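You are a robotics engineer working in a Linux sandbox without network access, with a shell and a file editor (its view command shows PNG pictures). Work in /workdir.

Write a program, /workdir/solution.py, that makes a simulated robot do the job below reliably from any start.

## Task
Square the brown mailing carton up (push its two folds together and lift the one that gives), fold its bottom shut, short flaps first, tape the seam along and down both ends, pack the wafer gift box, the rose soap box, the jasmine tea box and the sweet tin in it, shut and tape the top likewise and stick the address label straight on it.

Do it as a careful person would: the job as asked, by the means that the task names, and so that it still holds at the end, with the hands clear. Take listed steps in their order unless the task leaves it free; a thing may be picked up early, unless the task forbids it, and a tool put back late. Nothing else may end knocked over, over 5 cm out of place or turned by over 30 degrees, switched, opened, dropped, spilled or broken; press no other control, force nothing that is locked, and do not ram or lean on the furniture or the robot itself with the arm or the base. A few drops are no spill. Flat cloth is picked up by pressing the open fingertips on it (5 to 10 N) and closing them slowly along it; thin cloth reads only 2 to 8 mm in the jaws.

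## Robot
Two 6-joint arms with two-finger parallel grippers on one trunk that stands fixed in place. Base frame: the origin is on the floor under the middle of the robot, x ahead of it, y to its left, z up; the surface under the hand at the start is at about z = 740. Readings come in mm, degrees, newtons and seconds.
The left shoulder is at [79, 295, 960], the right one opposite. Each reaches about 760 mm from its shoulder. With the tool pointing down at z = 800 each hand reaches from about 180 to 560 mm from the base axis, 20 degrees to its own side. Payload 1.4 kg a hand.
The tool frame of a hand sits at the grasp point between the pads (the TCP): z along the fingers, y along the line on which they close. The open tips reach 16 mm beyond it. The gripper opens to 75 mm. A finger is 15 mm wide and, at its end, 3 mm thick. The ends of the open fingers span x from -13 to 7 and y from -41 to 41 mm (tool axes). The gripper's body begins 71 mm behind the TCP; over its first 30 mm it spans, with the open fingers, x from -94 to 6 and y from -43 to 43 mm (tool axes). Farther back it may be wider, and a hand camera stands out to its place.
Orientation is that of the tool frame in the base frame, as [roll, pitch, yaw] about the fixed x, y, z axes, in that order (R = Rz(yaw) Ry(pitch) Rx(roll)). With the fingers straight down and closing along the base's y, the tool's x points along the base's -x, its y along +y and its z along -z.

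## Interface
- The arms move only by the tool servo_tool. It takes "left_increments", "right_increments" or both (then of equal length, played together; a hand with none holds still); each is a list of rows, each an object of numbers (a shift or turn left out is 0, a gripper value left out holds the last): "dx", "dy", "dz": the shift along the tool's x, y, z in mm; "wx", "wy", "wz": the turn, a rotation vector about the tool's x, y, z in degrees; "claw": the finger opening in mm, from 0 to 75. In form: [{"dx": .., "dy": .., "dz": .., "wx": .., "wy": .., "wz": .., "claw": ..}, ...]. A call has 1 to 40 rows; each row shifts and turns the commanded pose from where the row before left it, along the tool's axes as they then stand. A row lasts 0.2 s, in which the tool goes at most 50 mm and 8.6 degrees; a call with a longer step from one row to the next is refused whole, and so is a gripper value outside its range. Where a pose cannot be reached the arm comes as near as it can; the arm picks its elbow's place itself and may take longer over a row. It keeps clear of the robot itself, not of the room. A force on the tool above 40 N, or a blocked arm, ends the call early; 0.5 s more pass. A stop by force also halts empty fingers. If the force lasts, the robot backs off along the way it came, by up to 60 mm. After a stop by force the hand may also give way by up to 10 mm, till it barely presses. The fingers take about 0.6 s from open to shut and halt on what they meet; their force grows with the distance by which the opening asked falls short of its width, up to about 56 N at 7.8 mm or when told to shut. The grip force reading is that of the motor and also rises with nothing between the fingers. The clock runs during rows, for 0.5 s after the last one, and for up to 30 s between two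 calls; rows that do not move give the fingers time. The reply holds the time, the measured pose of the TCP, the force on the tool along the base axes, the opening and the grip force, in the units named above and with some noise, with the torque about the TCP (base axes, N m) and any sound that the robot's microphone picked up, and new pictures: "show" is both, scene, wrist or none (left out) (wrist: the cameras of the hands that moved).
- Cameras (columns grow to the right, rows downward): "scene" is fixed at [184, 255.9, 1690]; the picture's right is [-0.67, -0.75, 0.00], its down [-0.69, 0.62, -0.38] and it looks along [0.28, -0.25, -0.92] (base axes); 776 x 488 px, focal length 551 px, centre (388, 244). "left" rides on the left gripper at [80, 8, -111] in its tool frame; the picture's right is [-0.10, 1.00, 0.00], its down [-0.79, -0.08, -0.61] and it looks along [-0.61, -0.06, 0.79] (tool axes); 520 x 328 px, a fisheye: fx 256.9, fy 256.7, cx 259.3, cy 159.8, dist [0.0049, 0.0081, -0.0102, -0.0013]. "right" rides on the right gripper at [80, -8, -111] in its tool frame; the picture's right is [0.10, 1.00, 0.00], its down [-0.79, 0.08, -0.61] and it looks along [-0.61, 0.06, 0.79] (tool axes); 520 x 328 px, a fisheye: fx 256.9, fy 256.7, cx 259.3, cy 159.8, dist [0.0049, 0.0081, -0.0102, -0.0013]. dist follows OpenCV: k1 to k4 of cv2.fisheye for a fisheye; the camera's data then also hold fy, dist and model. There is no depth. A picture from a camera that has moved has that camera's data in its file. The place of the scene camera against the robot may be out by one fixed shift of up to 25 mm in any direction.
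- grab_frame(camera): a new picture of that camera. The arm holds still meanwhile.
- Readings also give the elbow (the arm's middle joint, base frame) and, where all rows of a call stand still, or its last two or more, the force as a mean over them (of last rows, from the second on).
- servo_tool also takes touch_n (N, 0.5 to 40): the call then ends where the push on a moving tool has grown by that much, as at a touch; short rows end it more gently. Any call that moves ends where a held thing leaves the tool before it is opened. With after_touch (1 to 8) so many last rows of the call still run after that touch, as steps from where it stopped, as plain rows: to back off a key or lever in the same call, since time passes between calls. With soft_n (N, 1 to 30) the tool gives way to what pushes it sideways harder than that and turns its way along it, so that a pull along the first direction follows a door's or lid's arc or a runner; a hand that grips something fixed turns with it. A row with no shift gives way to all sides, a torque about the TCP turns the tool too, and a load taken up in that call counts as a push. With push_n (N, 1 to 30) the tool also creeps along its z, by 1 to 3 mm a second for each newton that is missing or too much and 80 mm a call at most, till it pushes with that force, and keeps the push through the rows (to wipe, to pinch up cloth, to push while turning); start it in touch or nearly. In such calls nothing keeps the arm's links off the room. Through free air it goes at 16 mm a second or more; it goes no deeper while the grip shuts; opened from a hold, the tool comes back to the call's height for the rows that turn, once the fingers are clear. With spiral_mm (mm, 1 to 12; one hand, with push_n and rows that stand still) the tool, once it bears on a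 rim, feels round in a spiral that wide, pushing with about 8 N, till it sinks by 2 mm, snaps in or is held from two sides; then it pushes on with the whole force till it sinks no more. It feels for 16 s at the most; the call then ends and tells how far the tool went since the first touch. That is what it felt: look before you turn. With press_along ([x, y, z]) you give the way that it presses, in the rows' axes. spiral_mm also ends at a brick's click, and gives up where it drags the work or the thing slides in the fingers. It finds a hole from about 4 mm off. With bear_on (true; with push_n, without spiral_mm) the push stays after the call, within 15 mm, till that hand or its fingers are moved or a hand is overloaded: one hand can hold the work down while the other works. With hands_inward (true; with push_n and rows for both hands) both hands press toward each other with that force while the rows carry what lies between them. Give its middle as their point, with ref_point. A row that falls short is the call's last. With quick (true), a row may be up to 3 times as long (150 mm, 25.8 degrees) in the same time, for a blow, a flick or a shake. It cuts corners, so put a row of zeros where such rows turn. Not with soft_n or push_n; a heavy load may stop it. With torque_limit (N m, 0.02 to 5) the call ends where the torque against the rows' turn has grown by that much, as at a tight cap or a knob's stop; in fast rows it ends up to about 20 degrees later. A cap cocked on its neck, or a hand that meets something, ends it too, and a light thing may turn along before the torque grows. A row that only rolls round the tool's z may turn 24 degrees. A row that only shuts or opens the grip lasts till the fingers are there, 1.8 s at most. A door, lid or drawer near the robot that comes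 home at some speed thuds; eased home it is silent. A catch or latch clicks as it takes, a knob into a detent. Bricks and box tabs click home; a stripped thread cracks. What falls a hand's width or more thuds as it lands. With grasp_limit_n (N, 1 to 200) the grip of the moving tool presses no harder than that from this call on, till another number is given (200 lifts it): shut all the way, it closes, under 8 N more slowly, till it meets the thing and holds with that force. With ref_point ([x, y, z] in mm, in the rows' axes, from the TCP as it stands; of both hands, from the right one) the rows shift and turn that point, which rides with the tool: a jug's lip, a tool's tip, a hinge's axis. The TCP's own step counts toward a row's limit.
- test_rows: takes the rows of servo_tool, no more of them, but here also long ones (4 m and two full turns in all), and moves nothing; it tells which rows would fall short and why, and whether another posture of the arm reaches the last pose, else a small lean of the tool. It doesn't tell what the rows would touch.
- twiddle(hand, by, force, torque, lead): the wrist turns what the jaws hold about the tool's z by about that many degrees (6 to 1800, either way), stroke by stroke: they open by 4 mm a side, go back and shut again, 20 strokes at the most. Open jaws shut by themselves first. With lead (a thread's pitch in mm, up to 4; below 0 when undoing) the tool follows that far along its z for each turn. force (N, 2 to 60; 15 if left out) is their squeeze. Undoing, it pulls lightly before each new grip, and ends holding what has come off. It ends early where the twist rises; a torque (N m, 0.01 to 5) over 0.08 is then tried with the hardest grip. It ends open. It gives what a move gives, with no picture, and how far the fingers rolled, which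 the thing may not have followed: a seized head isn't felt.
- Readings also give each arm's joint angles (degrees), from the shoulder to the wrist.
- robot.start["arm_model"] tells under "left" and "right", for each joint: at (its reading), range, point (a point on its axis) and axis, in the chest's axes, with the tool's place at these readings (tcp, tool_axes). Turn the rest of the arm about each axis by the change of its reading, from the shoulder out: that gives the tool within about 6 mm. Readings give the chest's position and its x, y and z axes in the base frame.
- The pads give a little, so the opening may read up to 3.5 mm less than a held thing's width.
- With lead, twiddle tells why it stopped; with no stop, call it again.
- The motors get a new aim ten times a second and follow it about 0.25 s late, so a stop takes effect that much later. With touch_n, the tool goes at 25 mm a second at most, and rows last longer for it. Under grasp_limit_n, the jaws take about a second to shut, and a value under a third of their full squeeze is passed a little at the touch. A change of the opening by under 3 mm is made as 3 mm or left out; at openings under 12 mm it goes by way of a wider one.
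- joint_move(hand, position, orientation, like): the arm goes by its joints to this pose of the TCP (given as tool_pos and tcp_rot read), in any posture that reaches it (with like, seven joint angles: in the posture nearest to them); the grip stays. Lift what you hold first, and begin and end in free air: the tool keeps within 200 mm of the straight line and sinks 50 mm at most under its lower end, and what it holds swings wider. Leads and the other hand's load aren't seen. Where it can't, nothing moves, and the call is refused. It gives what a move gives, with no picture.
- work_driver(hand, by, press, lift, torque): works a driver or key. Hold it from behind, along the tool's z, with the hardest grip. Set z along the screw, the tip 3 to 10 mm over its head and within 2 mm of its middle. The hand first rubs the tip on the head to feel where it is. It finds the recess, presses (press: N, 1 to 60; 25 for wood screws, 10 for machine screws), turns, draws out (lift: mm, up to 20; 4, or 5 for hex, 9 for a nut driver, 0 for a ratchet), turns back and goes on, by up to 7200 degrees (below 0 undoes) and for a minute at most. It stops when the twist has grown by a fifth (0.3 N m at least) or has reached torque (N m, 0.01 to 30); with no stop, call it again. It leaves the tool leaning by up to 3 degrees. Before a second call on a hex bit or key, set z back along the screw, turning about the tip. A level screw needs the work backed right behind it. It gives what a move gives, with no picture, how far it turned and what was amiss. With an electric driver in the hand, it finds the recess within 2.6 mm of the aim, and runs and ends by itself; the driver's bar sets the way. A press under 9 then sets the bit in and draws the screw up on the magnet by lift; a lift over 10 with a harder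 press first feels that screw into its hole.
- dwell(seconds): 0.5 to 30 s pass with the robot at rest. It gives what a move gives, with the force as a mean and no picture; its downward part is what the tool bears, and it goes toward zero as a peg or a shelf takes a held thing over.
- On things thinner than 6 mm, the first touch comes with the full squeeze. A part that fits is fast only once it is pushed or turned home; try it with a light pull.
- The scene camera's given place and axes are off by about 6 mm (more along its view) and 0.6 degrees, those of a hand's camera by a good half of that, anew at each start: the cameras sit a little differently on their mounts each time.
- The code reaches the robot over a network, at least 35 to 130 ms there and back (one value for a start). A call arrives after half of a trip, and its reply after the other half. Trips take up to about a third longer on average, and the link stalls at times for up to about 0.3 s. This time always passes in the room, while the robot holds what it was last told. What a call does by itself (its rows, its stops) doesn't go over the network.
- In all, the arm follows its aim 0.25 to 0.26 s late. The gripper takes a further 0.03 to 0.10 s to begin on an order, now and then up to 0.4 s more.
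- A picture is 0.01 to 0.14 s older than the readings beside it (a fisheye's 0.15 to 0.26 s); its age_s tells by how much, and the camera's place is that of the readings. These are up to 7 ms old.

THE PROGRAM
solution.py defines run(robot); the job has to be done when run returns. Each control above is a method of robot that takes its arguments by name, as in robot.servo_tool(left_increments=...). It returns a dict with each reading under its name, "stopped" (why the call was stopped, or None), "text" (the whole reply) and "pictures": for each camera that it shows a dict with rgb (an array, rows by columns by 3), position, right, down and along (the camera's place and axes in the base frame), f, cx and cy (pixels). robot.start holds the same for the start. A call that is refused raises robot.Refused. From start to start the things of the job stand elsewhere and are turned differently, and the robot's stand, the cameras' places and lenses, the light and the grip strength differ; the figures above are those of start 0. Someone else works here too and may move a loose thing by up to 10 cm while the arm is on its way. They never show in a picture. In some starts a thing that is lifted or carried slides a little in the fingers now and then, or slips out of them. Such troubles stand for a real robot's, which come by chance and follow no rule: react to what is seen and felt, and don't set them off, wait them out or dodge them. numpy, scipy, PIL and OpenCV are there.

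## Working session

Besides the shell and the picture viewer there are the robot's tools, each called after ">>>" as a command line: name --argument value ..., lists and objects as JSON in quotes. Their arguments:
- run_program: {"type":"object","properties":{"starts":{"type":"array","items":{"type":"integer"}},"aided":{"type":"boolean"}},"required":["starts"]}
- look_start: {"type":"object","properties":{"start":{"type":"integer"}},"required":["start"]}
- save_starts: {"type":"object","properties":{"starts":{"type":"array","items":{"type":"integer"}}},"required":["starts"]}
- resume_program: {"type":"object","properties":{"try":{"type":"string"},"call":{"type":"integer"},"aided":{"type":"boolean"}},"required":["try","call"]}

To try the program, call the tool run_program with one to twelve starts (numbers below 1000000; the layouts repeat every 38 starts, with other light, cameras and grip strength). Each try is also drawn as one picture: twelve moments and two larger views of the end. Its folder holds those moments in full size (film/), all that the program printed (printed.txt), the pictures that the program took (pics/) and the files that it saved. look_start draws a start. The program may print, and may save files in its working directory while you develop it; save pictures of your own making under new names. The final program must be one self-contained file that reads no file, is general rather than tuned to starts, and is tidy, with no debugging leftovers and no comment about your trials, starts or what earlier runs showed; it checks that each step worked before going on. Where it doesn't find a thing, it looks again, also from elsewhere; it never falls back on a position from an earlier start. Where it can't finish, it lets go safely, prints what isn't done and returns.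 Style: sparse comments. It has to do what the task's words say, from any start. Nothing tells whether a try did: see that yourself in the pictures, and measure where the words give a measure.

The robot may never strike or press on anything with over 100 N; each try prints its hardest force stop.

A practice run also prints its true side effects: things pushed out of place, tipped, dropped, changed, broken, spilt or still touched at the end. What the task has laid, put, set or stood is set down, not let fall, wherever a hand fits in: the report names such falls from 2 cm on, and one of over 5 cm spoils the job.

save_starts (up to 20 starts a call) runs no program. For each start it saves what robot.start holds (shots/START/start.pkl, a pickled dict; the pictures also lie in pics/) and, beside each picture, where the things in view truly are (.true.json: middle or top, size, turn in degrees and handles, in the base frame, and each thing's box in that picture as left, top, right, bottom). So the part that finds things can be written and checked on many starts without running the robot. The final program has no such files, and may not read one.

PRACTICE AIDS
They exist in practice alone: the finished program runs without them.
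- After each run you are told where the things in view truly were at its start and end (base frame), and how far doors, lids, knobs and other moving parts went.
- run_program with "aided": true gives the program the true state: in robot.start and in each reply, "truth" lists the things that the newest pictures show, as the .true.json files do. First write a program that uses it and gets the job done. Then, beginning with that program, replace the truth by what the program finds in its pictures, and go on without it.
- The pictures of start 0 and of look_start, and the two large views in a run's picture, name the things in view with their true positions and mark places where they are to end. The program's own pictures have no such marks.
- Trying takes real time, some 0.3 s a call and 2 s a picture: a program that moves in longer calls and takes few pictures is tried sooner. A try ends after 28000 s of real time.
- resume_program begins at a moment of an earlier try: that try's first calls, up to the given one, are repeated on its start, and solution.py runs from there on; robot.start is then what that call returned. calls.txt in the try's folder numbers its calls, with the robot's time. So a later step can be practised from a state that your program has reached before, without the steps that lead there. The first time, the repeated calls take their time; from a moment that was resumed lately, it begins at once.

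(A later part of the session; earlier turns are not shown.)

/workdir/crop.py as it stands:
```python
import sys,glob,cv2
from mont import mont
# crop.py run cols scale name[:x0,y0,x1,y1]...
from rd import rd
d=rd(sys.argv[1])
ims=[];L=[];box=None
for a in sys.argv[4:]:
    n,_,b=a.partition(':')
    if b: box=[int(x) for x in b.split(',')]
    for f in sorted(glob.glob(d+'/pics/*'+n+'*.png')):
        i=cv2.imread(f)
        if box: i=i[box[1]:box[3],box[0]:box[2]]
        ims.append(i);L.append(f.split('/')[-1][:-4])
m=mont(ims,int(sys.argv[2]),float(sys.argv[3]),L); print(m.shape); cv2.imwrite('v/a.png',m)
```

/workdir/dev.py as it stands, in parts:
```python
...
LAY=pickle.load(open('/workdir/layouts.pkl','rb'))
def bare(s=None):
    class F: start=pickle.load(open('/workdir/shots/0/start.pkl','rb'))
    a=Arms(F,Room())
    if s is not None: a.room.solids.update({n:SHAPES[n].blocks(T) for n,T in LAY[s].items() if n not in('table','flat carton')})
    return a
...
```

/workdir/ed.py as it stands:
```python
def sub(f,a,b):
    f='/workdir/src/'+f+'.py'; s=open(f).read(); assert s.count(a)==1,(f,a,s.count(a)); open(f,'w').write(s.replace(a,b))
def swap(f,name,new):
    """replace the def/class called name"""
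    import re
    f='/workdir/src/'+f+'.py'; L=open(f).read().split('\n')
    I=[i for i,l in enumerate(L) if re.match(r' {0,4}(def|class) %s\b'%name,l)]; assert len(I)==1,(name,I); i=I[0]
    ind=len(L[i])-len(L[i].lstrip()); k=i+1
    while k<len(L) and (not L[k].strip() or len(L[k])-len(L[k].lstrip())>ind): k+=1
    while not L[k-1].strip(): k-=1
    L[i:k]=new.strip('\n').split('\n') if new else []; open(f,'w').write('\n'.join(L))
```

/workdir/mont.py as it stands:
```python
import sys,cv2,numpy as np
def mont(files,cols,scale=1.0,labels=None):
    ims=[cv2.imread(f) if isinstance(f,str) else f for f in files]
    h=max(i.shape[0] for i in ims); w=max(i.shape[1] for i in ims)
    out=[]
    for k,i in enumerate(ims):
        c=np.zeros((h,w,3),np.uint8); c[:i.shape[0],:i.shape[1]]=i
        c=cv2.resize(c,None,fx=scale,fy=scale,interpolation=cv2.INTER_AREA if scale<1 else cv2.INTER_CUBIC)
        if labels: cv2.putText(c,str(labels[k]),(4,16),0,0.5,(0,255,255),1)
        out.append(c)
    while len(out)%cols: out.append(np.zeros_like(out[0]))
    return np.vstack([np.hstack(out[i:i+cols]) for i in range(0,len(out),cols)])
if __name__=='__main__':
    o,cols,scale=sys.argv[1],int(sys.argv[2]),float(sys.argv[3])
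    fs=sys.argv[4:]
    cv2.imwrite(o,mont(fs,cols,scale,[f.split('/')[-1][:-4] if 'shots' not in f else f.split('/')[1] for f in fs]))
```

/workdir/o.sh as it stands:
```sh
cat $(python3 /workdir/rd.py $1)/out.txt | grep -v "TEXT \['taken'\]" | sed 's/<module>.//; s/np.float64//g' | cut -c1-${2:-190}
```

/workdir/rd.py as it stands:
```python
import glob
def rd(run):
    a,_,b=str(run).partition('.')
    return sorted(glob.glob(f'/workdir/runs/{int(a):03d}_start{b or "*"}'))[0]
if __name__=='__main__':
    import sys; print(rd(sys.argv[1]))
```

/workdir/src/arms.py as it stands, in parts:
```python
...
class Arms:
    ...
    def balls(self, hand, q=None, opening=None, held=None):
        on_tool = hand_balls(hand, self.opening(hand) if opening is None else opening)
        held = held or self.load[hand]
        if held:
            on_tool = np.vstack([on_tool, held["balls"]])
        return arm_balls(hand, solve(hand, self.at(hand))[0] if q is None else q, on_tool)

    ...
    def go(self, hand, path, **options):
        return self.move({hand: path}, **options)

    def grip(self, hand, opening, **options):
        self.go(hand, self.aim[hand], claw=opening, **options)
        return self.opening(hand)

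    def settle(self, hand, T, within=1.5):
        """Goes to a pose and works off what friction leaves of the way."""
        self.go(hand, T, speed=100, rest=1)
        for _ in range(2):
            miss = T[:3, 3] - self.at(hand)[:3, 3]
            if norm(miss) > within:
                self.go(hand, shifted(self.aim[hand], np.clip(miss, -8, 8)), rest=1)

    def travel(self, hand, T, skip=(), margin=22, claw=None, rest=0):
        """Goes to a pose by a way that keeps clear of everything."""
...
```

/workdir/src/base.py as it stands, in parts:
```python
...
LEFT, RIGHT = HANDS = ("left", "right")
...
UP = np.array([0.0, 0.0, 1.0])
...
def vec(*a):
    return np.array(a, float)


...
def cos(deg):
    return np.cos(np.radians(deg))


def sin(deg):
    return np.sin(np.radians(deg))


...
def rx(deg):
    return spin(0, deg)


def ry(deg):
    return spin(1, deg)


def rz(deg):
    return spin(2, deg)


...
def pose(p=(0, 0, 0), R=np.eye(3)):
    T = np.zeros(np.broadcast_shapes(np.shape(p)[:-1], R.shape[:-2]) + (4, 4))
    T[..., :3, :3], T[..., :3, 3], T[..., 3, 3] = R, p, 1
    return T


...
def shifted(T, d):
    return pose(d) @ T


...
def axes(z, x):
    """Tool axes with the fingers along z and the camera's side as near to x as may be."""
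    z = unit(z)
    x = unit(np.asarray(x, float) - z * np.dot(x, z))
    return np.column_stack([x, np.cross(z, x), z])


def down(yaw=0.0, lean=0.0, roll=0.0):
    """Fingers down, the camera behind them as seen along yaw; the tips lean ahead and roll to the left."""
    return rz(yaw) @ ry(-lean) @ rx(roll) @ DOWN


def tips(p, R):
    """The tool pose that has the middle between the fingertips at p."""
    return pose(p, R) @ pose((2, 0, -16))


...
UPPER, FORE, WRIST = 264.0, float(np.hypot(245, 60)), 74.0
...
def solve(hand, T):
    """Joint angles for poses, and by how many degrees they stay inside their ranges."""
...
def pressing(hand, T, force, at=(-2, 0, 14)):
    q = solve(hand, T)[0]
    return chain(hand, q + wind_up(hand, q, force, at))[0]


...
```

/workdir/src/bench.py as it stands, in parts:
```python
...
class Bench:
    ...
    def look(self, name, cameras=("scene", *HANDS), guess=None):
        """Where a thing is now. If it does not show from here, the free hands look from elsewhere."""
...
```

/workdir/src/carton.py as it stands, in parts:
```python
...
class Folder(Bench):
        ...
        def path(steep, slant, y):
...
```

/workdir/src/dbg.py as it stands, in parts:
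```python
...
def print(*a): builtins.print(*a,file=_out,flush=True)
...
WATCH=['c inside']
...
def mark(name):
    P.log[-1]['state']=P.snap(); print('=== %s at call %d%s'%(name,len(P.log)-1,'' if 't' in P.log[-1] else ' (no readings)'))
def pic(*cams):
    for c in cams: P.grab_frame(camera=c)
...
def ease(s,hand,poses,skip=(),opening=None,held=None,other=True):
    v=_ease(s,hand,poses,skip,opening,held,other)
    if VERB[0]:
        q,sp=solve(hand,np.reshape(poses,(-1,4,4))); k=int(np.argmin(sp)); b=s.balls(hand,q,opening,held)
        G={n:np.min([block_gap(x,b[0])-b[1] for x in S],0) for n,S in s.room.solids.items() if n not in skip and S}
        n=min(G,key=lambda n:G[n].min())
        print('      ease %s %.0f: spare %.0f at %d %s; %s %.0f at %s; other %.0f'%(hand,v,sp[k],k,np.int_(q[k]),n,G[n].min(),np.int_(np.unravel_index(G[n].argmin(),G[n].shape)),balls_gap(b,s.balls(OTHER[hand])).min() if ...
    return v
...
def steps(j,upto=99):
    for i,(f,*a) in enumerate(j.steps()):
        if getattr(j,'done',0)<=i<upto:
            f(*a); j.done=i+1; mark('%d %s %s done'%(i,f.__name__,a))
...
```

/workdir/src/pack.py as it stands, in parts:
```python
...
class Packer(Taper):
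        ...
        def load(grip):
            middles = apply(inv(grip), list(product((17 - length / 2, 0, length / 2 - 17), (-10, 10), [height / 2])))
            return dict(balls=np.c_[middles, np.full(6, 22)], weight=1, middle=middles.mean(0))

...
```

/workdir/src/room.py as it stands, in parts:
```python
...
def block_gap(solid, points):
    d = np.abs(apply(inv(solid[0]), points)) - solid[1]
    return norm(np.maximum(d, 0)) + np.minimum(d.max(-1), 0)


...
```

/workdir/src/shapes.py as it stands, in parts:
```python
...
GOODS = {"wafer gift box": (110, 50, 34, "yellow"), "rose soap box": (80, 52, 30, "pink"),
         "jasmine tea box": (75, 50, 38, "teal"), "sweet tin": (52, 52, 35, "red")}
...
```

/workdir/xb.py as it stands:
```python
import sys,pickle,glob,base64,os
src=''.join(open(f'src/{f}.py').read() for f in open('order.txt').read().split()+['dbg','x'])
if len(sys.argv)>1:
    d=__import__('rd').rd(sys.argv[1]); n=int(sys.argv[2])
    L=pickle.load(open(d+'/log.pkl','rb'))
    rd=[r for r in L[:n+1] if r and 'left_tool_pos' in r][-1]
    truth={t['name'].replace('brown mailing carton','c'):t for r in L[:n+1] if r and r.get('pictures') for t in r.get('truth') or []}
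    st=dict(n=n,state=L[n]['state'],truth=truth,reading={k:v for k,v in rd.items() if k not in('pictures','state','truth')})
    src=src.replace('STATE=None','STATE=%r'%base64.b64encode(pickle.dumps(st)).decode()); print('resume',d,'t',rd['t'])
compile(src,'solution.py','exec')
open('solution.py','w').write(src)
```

View /workdir/v/a.png

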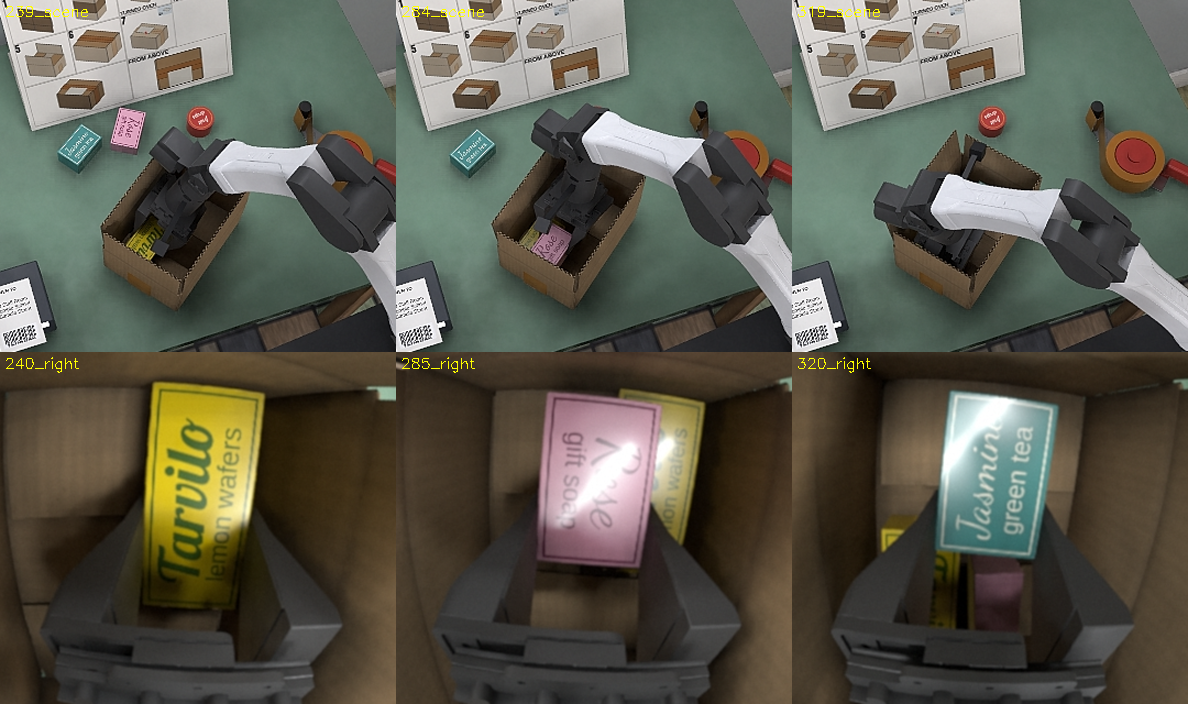

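```bash
cd /workdir
cat > /tmp/e.py <<'E'
import sys; sys.path.insert(0,'/workdir')
from ed import sub,swap
sub('base','/ (2 * UPPER * FORE), -1, 1)))','/ (2 * UPPER * FORE), -1, cos(10))))')
E
python3 /tmp/e.py
cat > src/x.py <<'E'
def main(j):
    WATCH.append('address label')
    steps(j,2); a=j.arms
    F=j.eyes.places['flat carton']; D=j.eyes.places['feeder']
    def at(x,y,yaw,z=0): return F@pose((x,y-55,0),rz(yaw))@tips((0,0,10+z),down(90))
    a.travel(RIGHT,at(0,0,0,40),claw=75)
    for n in (4,10):
        a.go(RIGHT,[at(0,0,0,6),pressing(RIGHT,at(0,0,0),-n*UP)],speed=50,rest=1); pic('scene')
        a.go(RIGHT,pressing(RIGHT,at(20,-30,0),-n*UP),speed=40,rest=1); pic('scene')
        a.go(RIGHT,pressing(RIGHT,at(20,-30,15),-n*UP),speed=40,turn=15,rest=1); pic('scene')
        a.go(RIGHT,at(0,0,0,40))
    F=j.look('flat carton')
    mark('dragged')
    def g(x=-68,y=-12,z=0,tilt=0): return D@pose((x,y,75.5+z),rx(-tilt)@axes((0,1,0),(1,0,0)))
    print(a.ease(RIGHT,[g(y=-80),g()],('feeder',),30))
    a.travel(RIGHT,g(y=-85,z=25),claw=30)
    a.travel(LEFT,D@pose((-130,150,150),down(-90,20)),claw=75)
    a.settle(RIGHT,g(y=-75)); pic('scene','right','left')
    a.settle(RIGHT,g()); pic('right','left')
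    a.grip(RIGHT,0); pic('right','left')
    a.go(RIGHT,a.aim[RIGHT]); mark('pinched')
    for x,z in ((-85,3),(-110,10),(-130,30),(-130,70)):
        a.go(RIGHT,g(x,z=z),speed=40); pic('scene','right','left')
    a.go(RIGHT,a.aim[RIGHT])
E
python3 xb.py && python3 dry.py 35
```

```text
=== 0 survey [] done at call 4
=== 1 find_spot [] done at call 4
=== dragged at call 19
-7.081425739272149
Traceback (most recent call last):
  File "solution.py", line 1666, in run
    try: main(j)
         ~~~~^^^
  File "solution.py", line 1730, in main
    a.travel(RIGHT,g(y=-85,z=25),claw=30)
    ~~~~~~~~^^^^^^^^^^^^^^^^^^^^^^^^^^^^^
  File "solution.py", line 636, in travel
    raise Trouble("the %s hand cannot reach its place" % hand)
Trouble: the right hand cannot reach its place

=== end at call 19
spot [420. -50.]
['#19 <module>/dry r t 27.6 [425 -59 809] e [1 1 3] F [ 0.4 -0.8  0.2] op 75.0']
```

```bash
cd /workdir && grep -n -A12 "def bare" dev.py; cat > /tmp/l.py <<'E'
import os; os.environ['OMP_NUM_THREADS']='1'
import sys; sys.path.insert(0,'/workdir')
from dev import *
def grip(psi,tilt,cam):
    tip=vec(-62,-22*np.sign(psi)*min(1,abs(psi)/30)+14*sin(psi),75.5)
    return tips(tip,rz(psi)@ry(tilt)@axes((1,0,0),(0,cam,0)))
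rows={}
for s in range(38):
    a=bare(s); D=LAY[s]['feeder']
    for n in list(a.room.solids):
        if n in GOODS or n=='flat carton': del a.room.solids[n]
    a.room.solids['feeder']=a.room.solids['feeder'][1:]
    for h,psi,tilt,cam in product(HANDS,range(-120,121,15),(0,15,30,45),(1,-1)):
        G=D@grip(psi,tilt,cam); P=[G,G@pose((0,0,-45)),shifted(G,-40*D[:3,0]+20*UP)]
        e=a.ease(h,P,('feeder',),24,other=False)
        b=a.balls(h,solve(h,G[None])[0],24); f=(block_gap(a.room.solids['feeder'][0],b[0])-b[1])[0]
        rows.setdefault((h,cam,tilt),{}).setdefault(psi,[]).append(min(e,f.min()+3))
for k,v in sorted(rows.items()):
    A=np.array(list(v.values()))
    print(k,' '.join('%d:%d'%(p,(np.array(x)>1).sum()) for p,x in v.items() if (np.array(x)>1).any()),'| any',(A.max(0)>1).sum())
E
python3 /tmp/l.py
```

```text
43:def bare(s=None):
44-    class F: start=pickle.load(open('/workdir/shots/0/start.pkl','rb'))
45-    a=Arms(F,Room())
46-    if s is not None: a.room.solids.update({n:SHAPES[n].blocks(T) for n,T in LAY[s].items() if n not in('table','flat carton')})
47-    return a
48-def job_at(run,k):
49-    """Job with the state at call k, and that moment's views."""
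50-    L=load(run); n=max(i for i in range(k+1) if L[i] and 'left_tool_pos' in L[i]); r=dict(L[n]); r['pictures']=dict(r.get('pictures') or {})
51-    for x in L[n+1:]:
52-        if 'left_tool_pos' in x: break
53-        r['pictures'].update(x['pictures'])
54-    class R: start=r
55-    j=Job(R); st=L[k]['state']
('left', -1, 0)  | any 0
('left', -1, 15) -60:12 -45:5 -30:7 -15:3 0:1 | any 16
('left', -1, 30) -60:11 -45:10 -30:10 -15:5 0:5 15:4 30:2 45:1 60:1 | any 14
('left', -1, 45) -90:24 -75:23 -60:20 -45:20 -30:20 -15:17 0:12 15:8 30:6 45:2 60:1 105:1 | any 30
('left', 1, 0)  | any 0
('left', 1, 15) -75:1 15:1 30:2 45:5 60:3 | any 7
('left', 1, 30) -15:4 0:5 15:7 30:9 45:12 60:10 | any 12
('left', 1, 45) -60:1 -45:3 -30:4 -15:9 0:14 15:20 30:23 45:27 60:32 75:31 90:30 | any 36
('right', -1, 0) 45:1 60:2 75:2 90:6 | any 7
('right', -1, 15) 30:1 45:2 60:3 75:7 90:11 | any 14
('right', -1, 30) 0:1 15:2 30:7 45:7 60:12 75:15 90:14 | any 21
('right', -1, 45) 0:2 15:4 30:10 45:13 60:14 75:16 90:14 105:9 | any 23
('right', 1, 0) 15:1 30:1 45:2 60:2 | any 2
('right', 1, 15) 15:1 30:1 45:5 60:7 | any 7
('right', 1, 30) 15:1 30:3 45:7 60:7 | any 7
('right', 1, 45) 15:3 30:6 45:12 60:14 75:20 90:25 | any 29
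```

```bash
cd /workdir
cat > src/x.py <<'E'
def main(j):
    WATCH.append('address label')
    steps(j,2); a=j.arms
    F=j.eyes.places['flat carton']; D=j.eyes.places['feeder']
    def at(x,y,yaw,z=0): return F@pose((x,y-55,0),rz(yaw))@tips((0,0,10+z),down(90))
    a.travel(RIGHT,at(0,0,0,40),claw=75)
    for n in (4,10):
        a.go(RIGHT,[at(0,0,0,6),pressing(RIGHT,at(0,0,0),-n*UP)],speed=50,rest=1); pic('scene')
        a.go(RIGHT,pressing(RIGHT,at(20,-30,0),-n*UP),speed=40,rest=1); pic('scene')
        a.go(RIGHT,pressing(RIGHT,at(20,-30,15),-n*UP),speed=40,turn=15,rest=1); pic('scene')
        a.go(RIGHT,at(0,0,0,40))
    mark('dragged')
    def g(x=-60,z=0,tilt=45): return D@tips((x,0,75.5+z),ry(tilt)@axes((1,0,0),(0,1,0)))
    print(a.ease(LEFT,[g(-100),g()],('feeder',),30))
    a.travel(RIGHT,D@pose((-75,-150,70),down(90,50)),claw=75)
    a.travel(LEFT,g(-100,35),claw=30)
    a.settle(LEFT,g(-90,2)); pic('scene','right','left')
    a.settle(LEFT,g(-60,2)); pic('right','left')
    a.go(LEFT,a.aim[LEFT]); mark('round')
    a.grip(LEFT,14); pic('right')
    a.grip(LEFT,0); pic('right','left')
    a.go(LEFT,a.aim[LEFT]); mark('pinched')
    for x,z in ((-70,10),(-85,30),(-85,70),(-85,110)):
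        a.go(LEFT,g(x,z=z),speed=40); pic('right','left')
    a.go(LEFT,a.aim[LEFT])
E
python3 xb.py && python3 - <<'E'
import pickle,numpy as np
L=pickle.load(open('/workdir/layouts.pkl','rb'))
print([(s,*np.int_(L[s]['feeder'][:2,3]).tolist(),int(np.degrees(np.arctan2(L[s]['feeder'][1,0],L[s]['feeder'][0,0])))) for s in range(38)])
E
for s in 35 8 32 10; do python3 dry.py $s | grep -v "^  \|===" | cut -c1-100; done
```

```text
[(0, 402, 352, 4), (1, 378, 193, -14), (2, 305, 269, 3), (3, 312, 125, -29), (4, 361, 327, 19), (5, 351, 373, 9), (6, 433, 266, -6), (7, 398, 178, -29), (8, 398, 275, 8), (9, 447, 182, 14), (10, 394, 263, -38), (11, 373, 286, 8), (12, 511, 133, -27), (13, 328, 253, 11), (14, 317, 365, 18), (15, 416, 363, 31), (16, 310, 262, -2), (17, 489, 321, 21), (18, 468, 239, -10), (19, 414, 236, 8), (20, 435, 63, -63), (21, 445, 184, -40), (22, 304, 294, 7), (23, 411, 185, -18), (24, 309, 282, 2), (25, 466, 145, 2), (26, 435, 191, -24), (27, 368, 263, -8), (28, 436, 210, -29), (29, 440, 212, -4), (30, 362, 222, 6), (31, 330, 349, 3), (32, 379, 294, 4), (33, 502, 221, -10), (34, 301, 285, 23), (35, 403, 254, -4), (36, 348, 214, 5), (37, 268, 282, 8)]
-3.1248708090164996
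spot [420. -50.]
['#50 <module>/dry l t 47.6 [309 262 940] e [ 2 -1  3] F [ 0.6  0.1 -0.1] op 3']
1.857517920091631
spot [470.  10.]
['#48 <module>/dry l t 47.2 [304 263 939] e [ 2 -1  2] F [ 0.3  0.7 -0.7] op 3']
-6.703646996737826
spot [420. -60.]
['#50 <module>/dry l t 49.2 [284 289 939] e [ 2 -1  3] F [-0.3  0.8  0.6] op 3']
-82.04339168839107
Traceback (most recent call last):
Trouble: the left hand cannot reach its place

spot [420. -50.]
['#20 dry/travel r t 30.2 [244 194 815] e [1 3 5] F [ 0.6 -0.4  0.3] op 75.0']
```

```bash
cd /workdir && for s in 6 17; do python3 dry.py $s | grep -v "^  \|===" | cut -c1-100; done
```

```text
-0.49128906027365815
spot [420. -50.]
['#48 <module>/dry l t 48.0 [339 277 940] e [ 2 -1  3] F [0.2 0.1 0.1] op 3']
Traceback (most recent call last):
Trouble: the right hand cannot reach its place

spot [450. -10.]
['#4 steps/survey r t 11.4 [ 291 -420  986] e [1 0 1] F [-0.4 -0.5 -0.1] op 75.0']
```

>>> run_program --starts '[6]' --aided true

```text
start 6: the program ran to its end; ended at 60 s after 36 calls; force stops 1, the hardest at 56 N; side effects: pc label is still touched; picture: runs/051_start6/film.png
truly, at the start (base frame, mm): brown mailing carton middle [457.0, 31.0, 742.0], turned -99.0 degrees; wafer gift box middle [629.0, 241.0, 757.0], turned 99.0 degrees; brown mailing carton inside top [413.0, 38.0, 818.0], turned -99.0 degrees; rose soap box middle [648.0, -42.0, 755.0], turned 106.0 degrees; jasmine tea box middle [652.0, 75.0, 759.0], turned -7.0 degrees; sweet tin middle [621.0, -165.0, 757.0], turned -126.0 degrees; address label middle [407.0, 268.0, 815.0], turned -96.0 degrees; red tape gun middle [514.0, -357.0, 769.0], turned 20.0 degrees; label feeder middle [433.0, 266.0, 777.0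], turned -96.0 degrees; brown mailing carton right bottom flap middle [344.0, -133.0, 744.0], turned to -0.0 degrees (shut 90.0, open 0.0); brown mailing carton right wall middle [428.0, -147.0, 744.0], turned to 2.0 degrees (shut 90.0, open 0.0); brown mailing carton back bottom flap middle [345.0, -103.0, 751.0], turned to 0.0 degrees (shut 90.0, open 0.0); brown mailing carton back wall middle [433.0, -117.0, 751.0], turned to 178.0 degrees (shut 90.0, open 0.0)
truly, at the end (base frame, mm): wafer gift box middle [629.0, 241.0, 757.0], turned 99.0 degrees; brown mailing carton inside top [427.0, 23.0, 818.0], turned -100.0 degrees; rose soap box middle [648.0, -42.0, 755.0], turned 106.0 degrees; jasmine tea box middle [652.0, 75.0, 759.0], turned -7.0 degrees; sweet tin middle [621.0, -165.0, 757.0], turned -126.0 degrees; address label middle [413.0, 268.0, 828.0], turned -96.0 degrees; label feeder middle [433.0, 266.0, 777.0], turned -96.0 degrees; brown mailing carton left bottom flap middle [392.0, 60.0, 748.0], turned to 0.0 degrees (shut 90.0, open 0.0); brown mailing carton front bottom flap middle [383.0, 31.0, 742.0], turned to 0.0 degrees (shut 90.0, open 0.0); brown mailing carton left wall middle [476.0, 45.0, 748.0], turned to 2.0 degrees (shut 90.0, open 0.0); brown mailing carton left top flap middle [559.0, 31.0, 748.0], turned to 0.0 degrees (shut 90.0, open 0.0); brown mailing carton back bottom flap middle [357.0, -117.0, 751.0], turned to 0.0 degrees (shut 90.0, open 0.0); brown mailing carton front top flap middle [558.0, 0.0, 742.0], turned to 0.0 degrees (shut 90.0, open 0.0); brown mailing carton back wall middle [445.0, -132.0, 751.0], turned to 178.0 degrees (shut 90.0, open 0.0); brown mailing carton back top flap middle [532.0, -147.0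, 751.0], turned to 0.0 degrees (shut 90.0, open 0.0)
truly, parts that move: brown mailing carton right bottom flap turns from 90 (shut) to 0 (open) degrees: -0 at the start, -0 to -0 on the way, -0 at the end; brown mailing carton right wall turns from 90 (shut) to 0 (open) degrees: 2 at the start, 2 to 2 on the way, 2 at the end; brown mailing carton back bottom flap turns from 90 (shut) to 0 (open) degrees: 0 at the start, 0 to 0 on the way, 0 at the end; brown mailing carton back wall turns from 90 (shut) to 0 (open) degrees: 178 at the start, 178 to 178 on the way, 178 at the end; brown mailing carton left bottom flap turns from 90 (shut) to 0 (open) degrees: 0 at the start, 0 to 0 on the way, 0 at the end; brown mailing carton front bottom flap turns from 90 (shut) to 0 (open) degrees: 0 at the start, 0 to 0 on the way, 0 at the end; brown mailing carton left wall turns from 90 (shut) to 0 (open) degrees: 2 at the start, 2 to 2 on the way, 2 at the end; brown mailing carton back top flap turns from 90 (shut) to 0 (open) degrees: 0 at the start, 0 to 0 on the way, 0 at the end
```

```bash
cd /workdir && ./o.sh 51 | sed -n '/=== 1/,/Traceback/p' | sed 's/^    T.*c inside/    T/' | uniq | cut -c1-130; P=$(ls runs/051*/pics/*png | tail -7 | xargs -n1 basename | sed 's/.png//' | grep -v scene); echo $P; python3 crop.py 51 3 0.85 $P
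```

```text
=== 1 find_spot [] done at call 5 (no readings)
#6 travel r t 30.3 [441 -13 812] e [-7 16  6] F [-3.7 -3.3 -0.1] op 74.9
#7 _run_code/r t 32.5 [440 -12 772] e [-4 18 19] F [-1.7 -1.   4.7] op 74.9
    T [413  38 819] -99.0 ; address  [407 268 815] -96.0 0;
#9 _run_code/r t 34.4 [453 -32 772] e [-5 31 19] F [0.7 2.2 4.5] op 74.9
    T [424  25 819] -100.0 ; address  [407 268 815] -96.0 0;
#11 _run_code/r t 36.3 [452 -42 772] e [-6 22 19] F [0.  1.2 5.3] op 74.9
    T [425  25 819] -100.0 ; address  [407 268 815] -96.0 0;
#13 _run_code/r t 37.4 [442 -15 813] e [-7 14  7] F [-5.1 -4.7 -0.7] op 74.9
#14 _run_code/r t 40.0 [440 -14 770] e [ 4 19 37] F [-0.3  0.7 11.5] op 74.9
    T [425  25 818] -100.0 ; address  [407 268 815] -96.0 0;
#16 _run_code/r t 42.0 [444 -23 771] e [-6 42 37] F [-2.6  4.7 14.4] op 74.5
    T [426  23 818] -100.0 ; address  [407 268 815] -96.0 0;
#18 _run_code/r t 43.9 [443 -33 772] e [-5 33 38] F [-3.   3.4 11.9] op 74.9
    T [426  23 818] -100.0 ; address  [407 268 815] -96.0 0;
#20 _run_code/r t 45.2 [442 -13 813] e [-7 16  7] F [-4.8 -4.2 -0.3] op 74.9
=== dragged at call 20
-1.248373609672484
#21 travel r t 47.5 [335 136 828] e [-9 15 18] F [ 3.   2.6 -1.9] op 74.9
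#22 travel l t 51.2 [321 280 864] e [-4  4  2] F [ 2.1 -2.   0. ] op 30.6
#23 settle l t 52.4 [329 279 831] e [-6  4  2] F [-0.8  0.3  0.8] op 30.6
#24 settle l t 53.5 [329 279 827] e [-6  5  0] F [-1.4 -1.6  0.2] op 30.6
#25 settle l t 54.5 [329 279 829] e [-7  6 -1] F [ 0.3  0.6 -0.8] op 30.6
    T [427  23 818] -100.0 ; address  [407 268 815] -96.0 0;
#29 settle l t 56.0 [356 277 829] e [-8  6  0] F [-1.4 -1.1  0.8] op 30.6
#30 settle l t 57.0 [358 276 828] e [-9  6 -1] F [ 0.  -0.4 -0.7] op 30.6
    T [427  23 818] -100.0 ; address  [407 268 816] -96.0 0;
#33 _run_code/l t 58.0 [359 276 828] e [-9  6 -1] F [-0.6  0.7  0.2] op 30.6
=== round at call 33
#34 grip l t 59.0 [358 276 828] e [-9  6 -1] F [-0.5  0.3 -0. ] op 13.7
    T [427  23 818] -100.0 ; address  [407 268 821] -96.0 0;
#36 grip l t 60.0 [364 276 838] e [-3  6  8] F [-5.6 -0.1  4.2] op 0.4
  TEXT ['stopped in row 1 (left hand): the force on the tool passed its limit at 56 N (the readings are from after the stop); the 
Traceback (most recent call last):
031_right 032_left 035_right 036_left 039_right
(558, 1326, 3)
```

View /workdir/v/a.png

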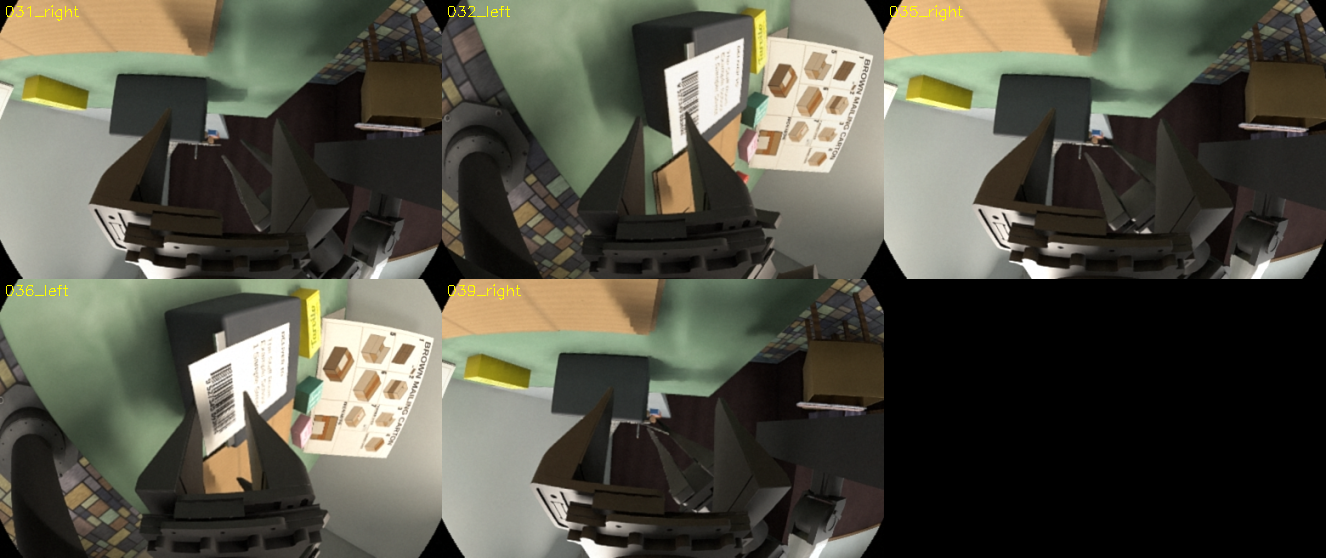

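```bash
cd /workdir && wc -l src/*.py
```

```text
  158 src/arms.py
  206 src/base.py
  135 src/bench.py
  210 src/cam.py
  290 src/carton.py
  101 src/dbg.py
  157 src/eyes.py
   24 src/job.py
   98 src/pack.py
   96 src/room.py
  101 src/shapes.py
  138 src/tape.py
   51 src/truth.py
   25 src/x.py
 1790 total
```

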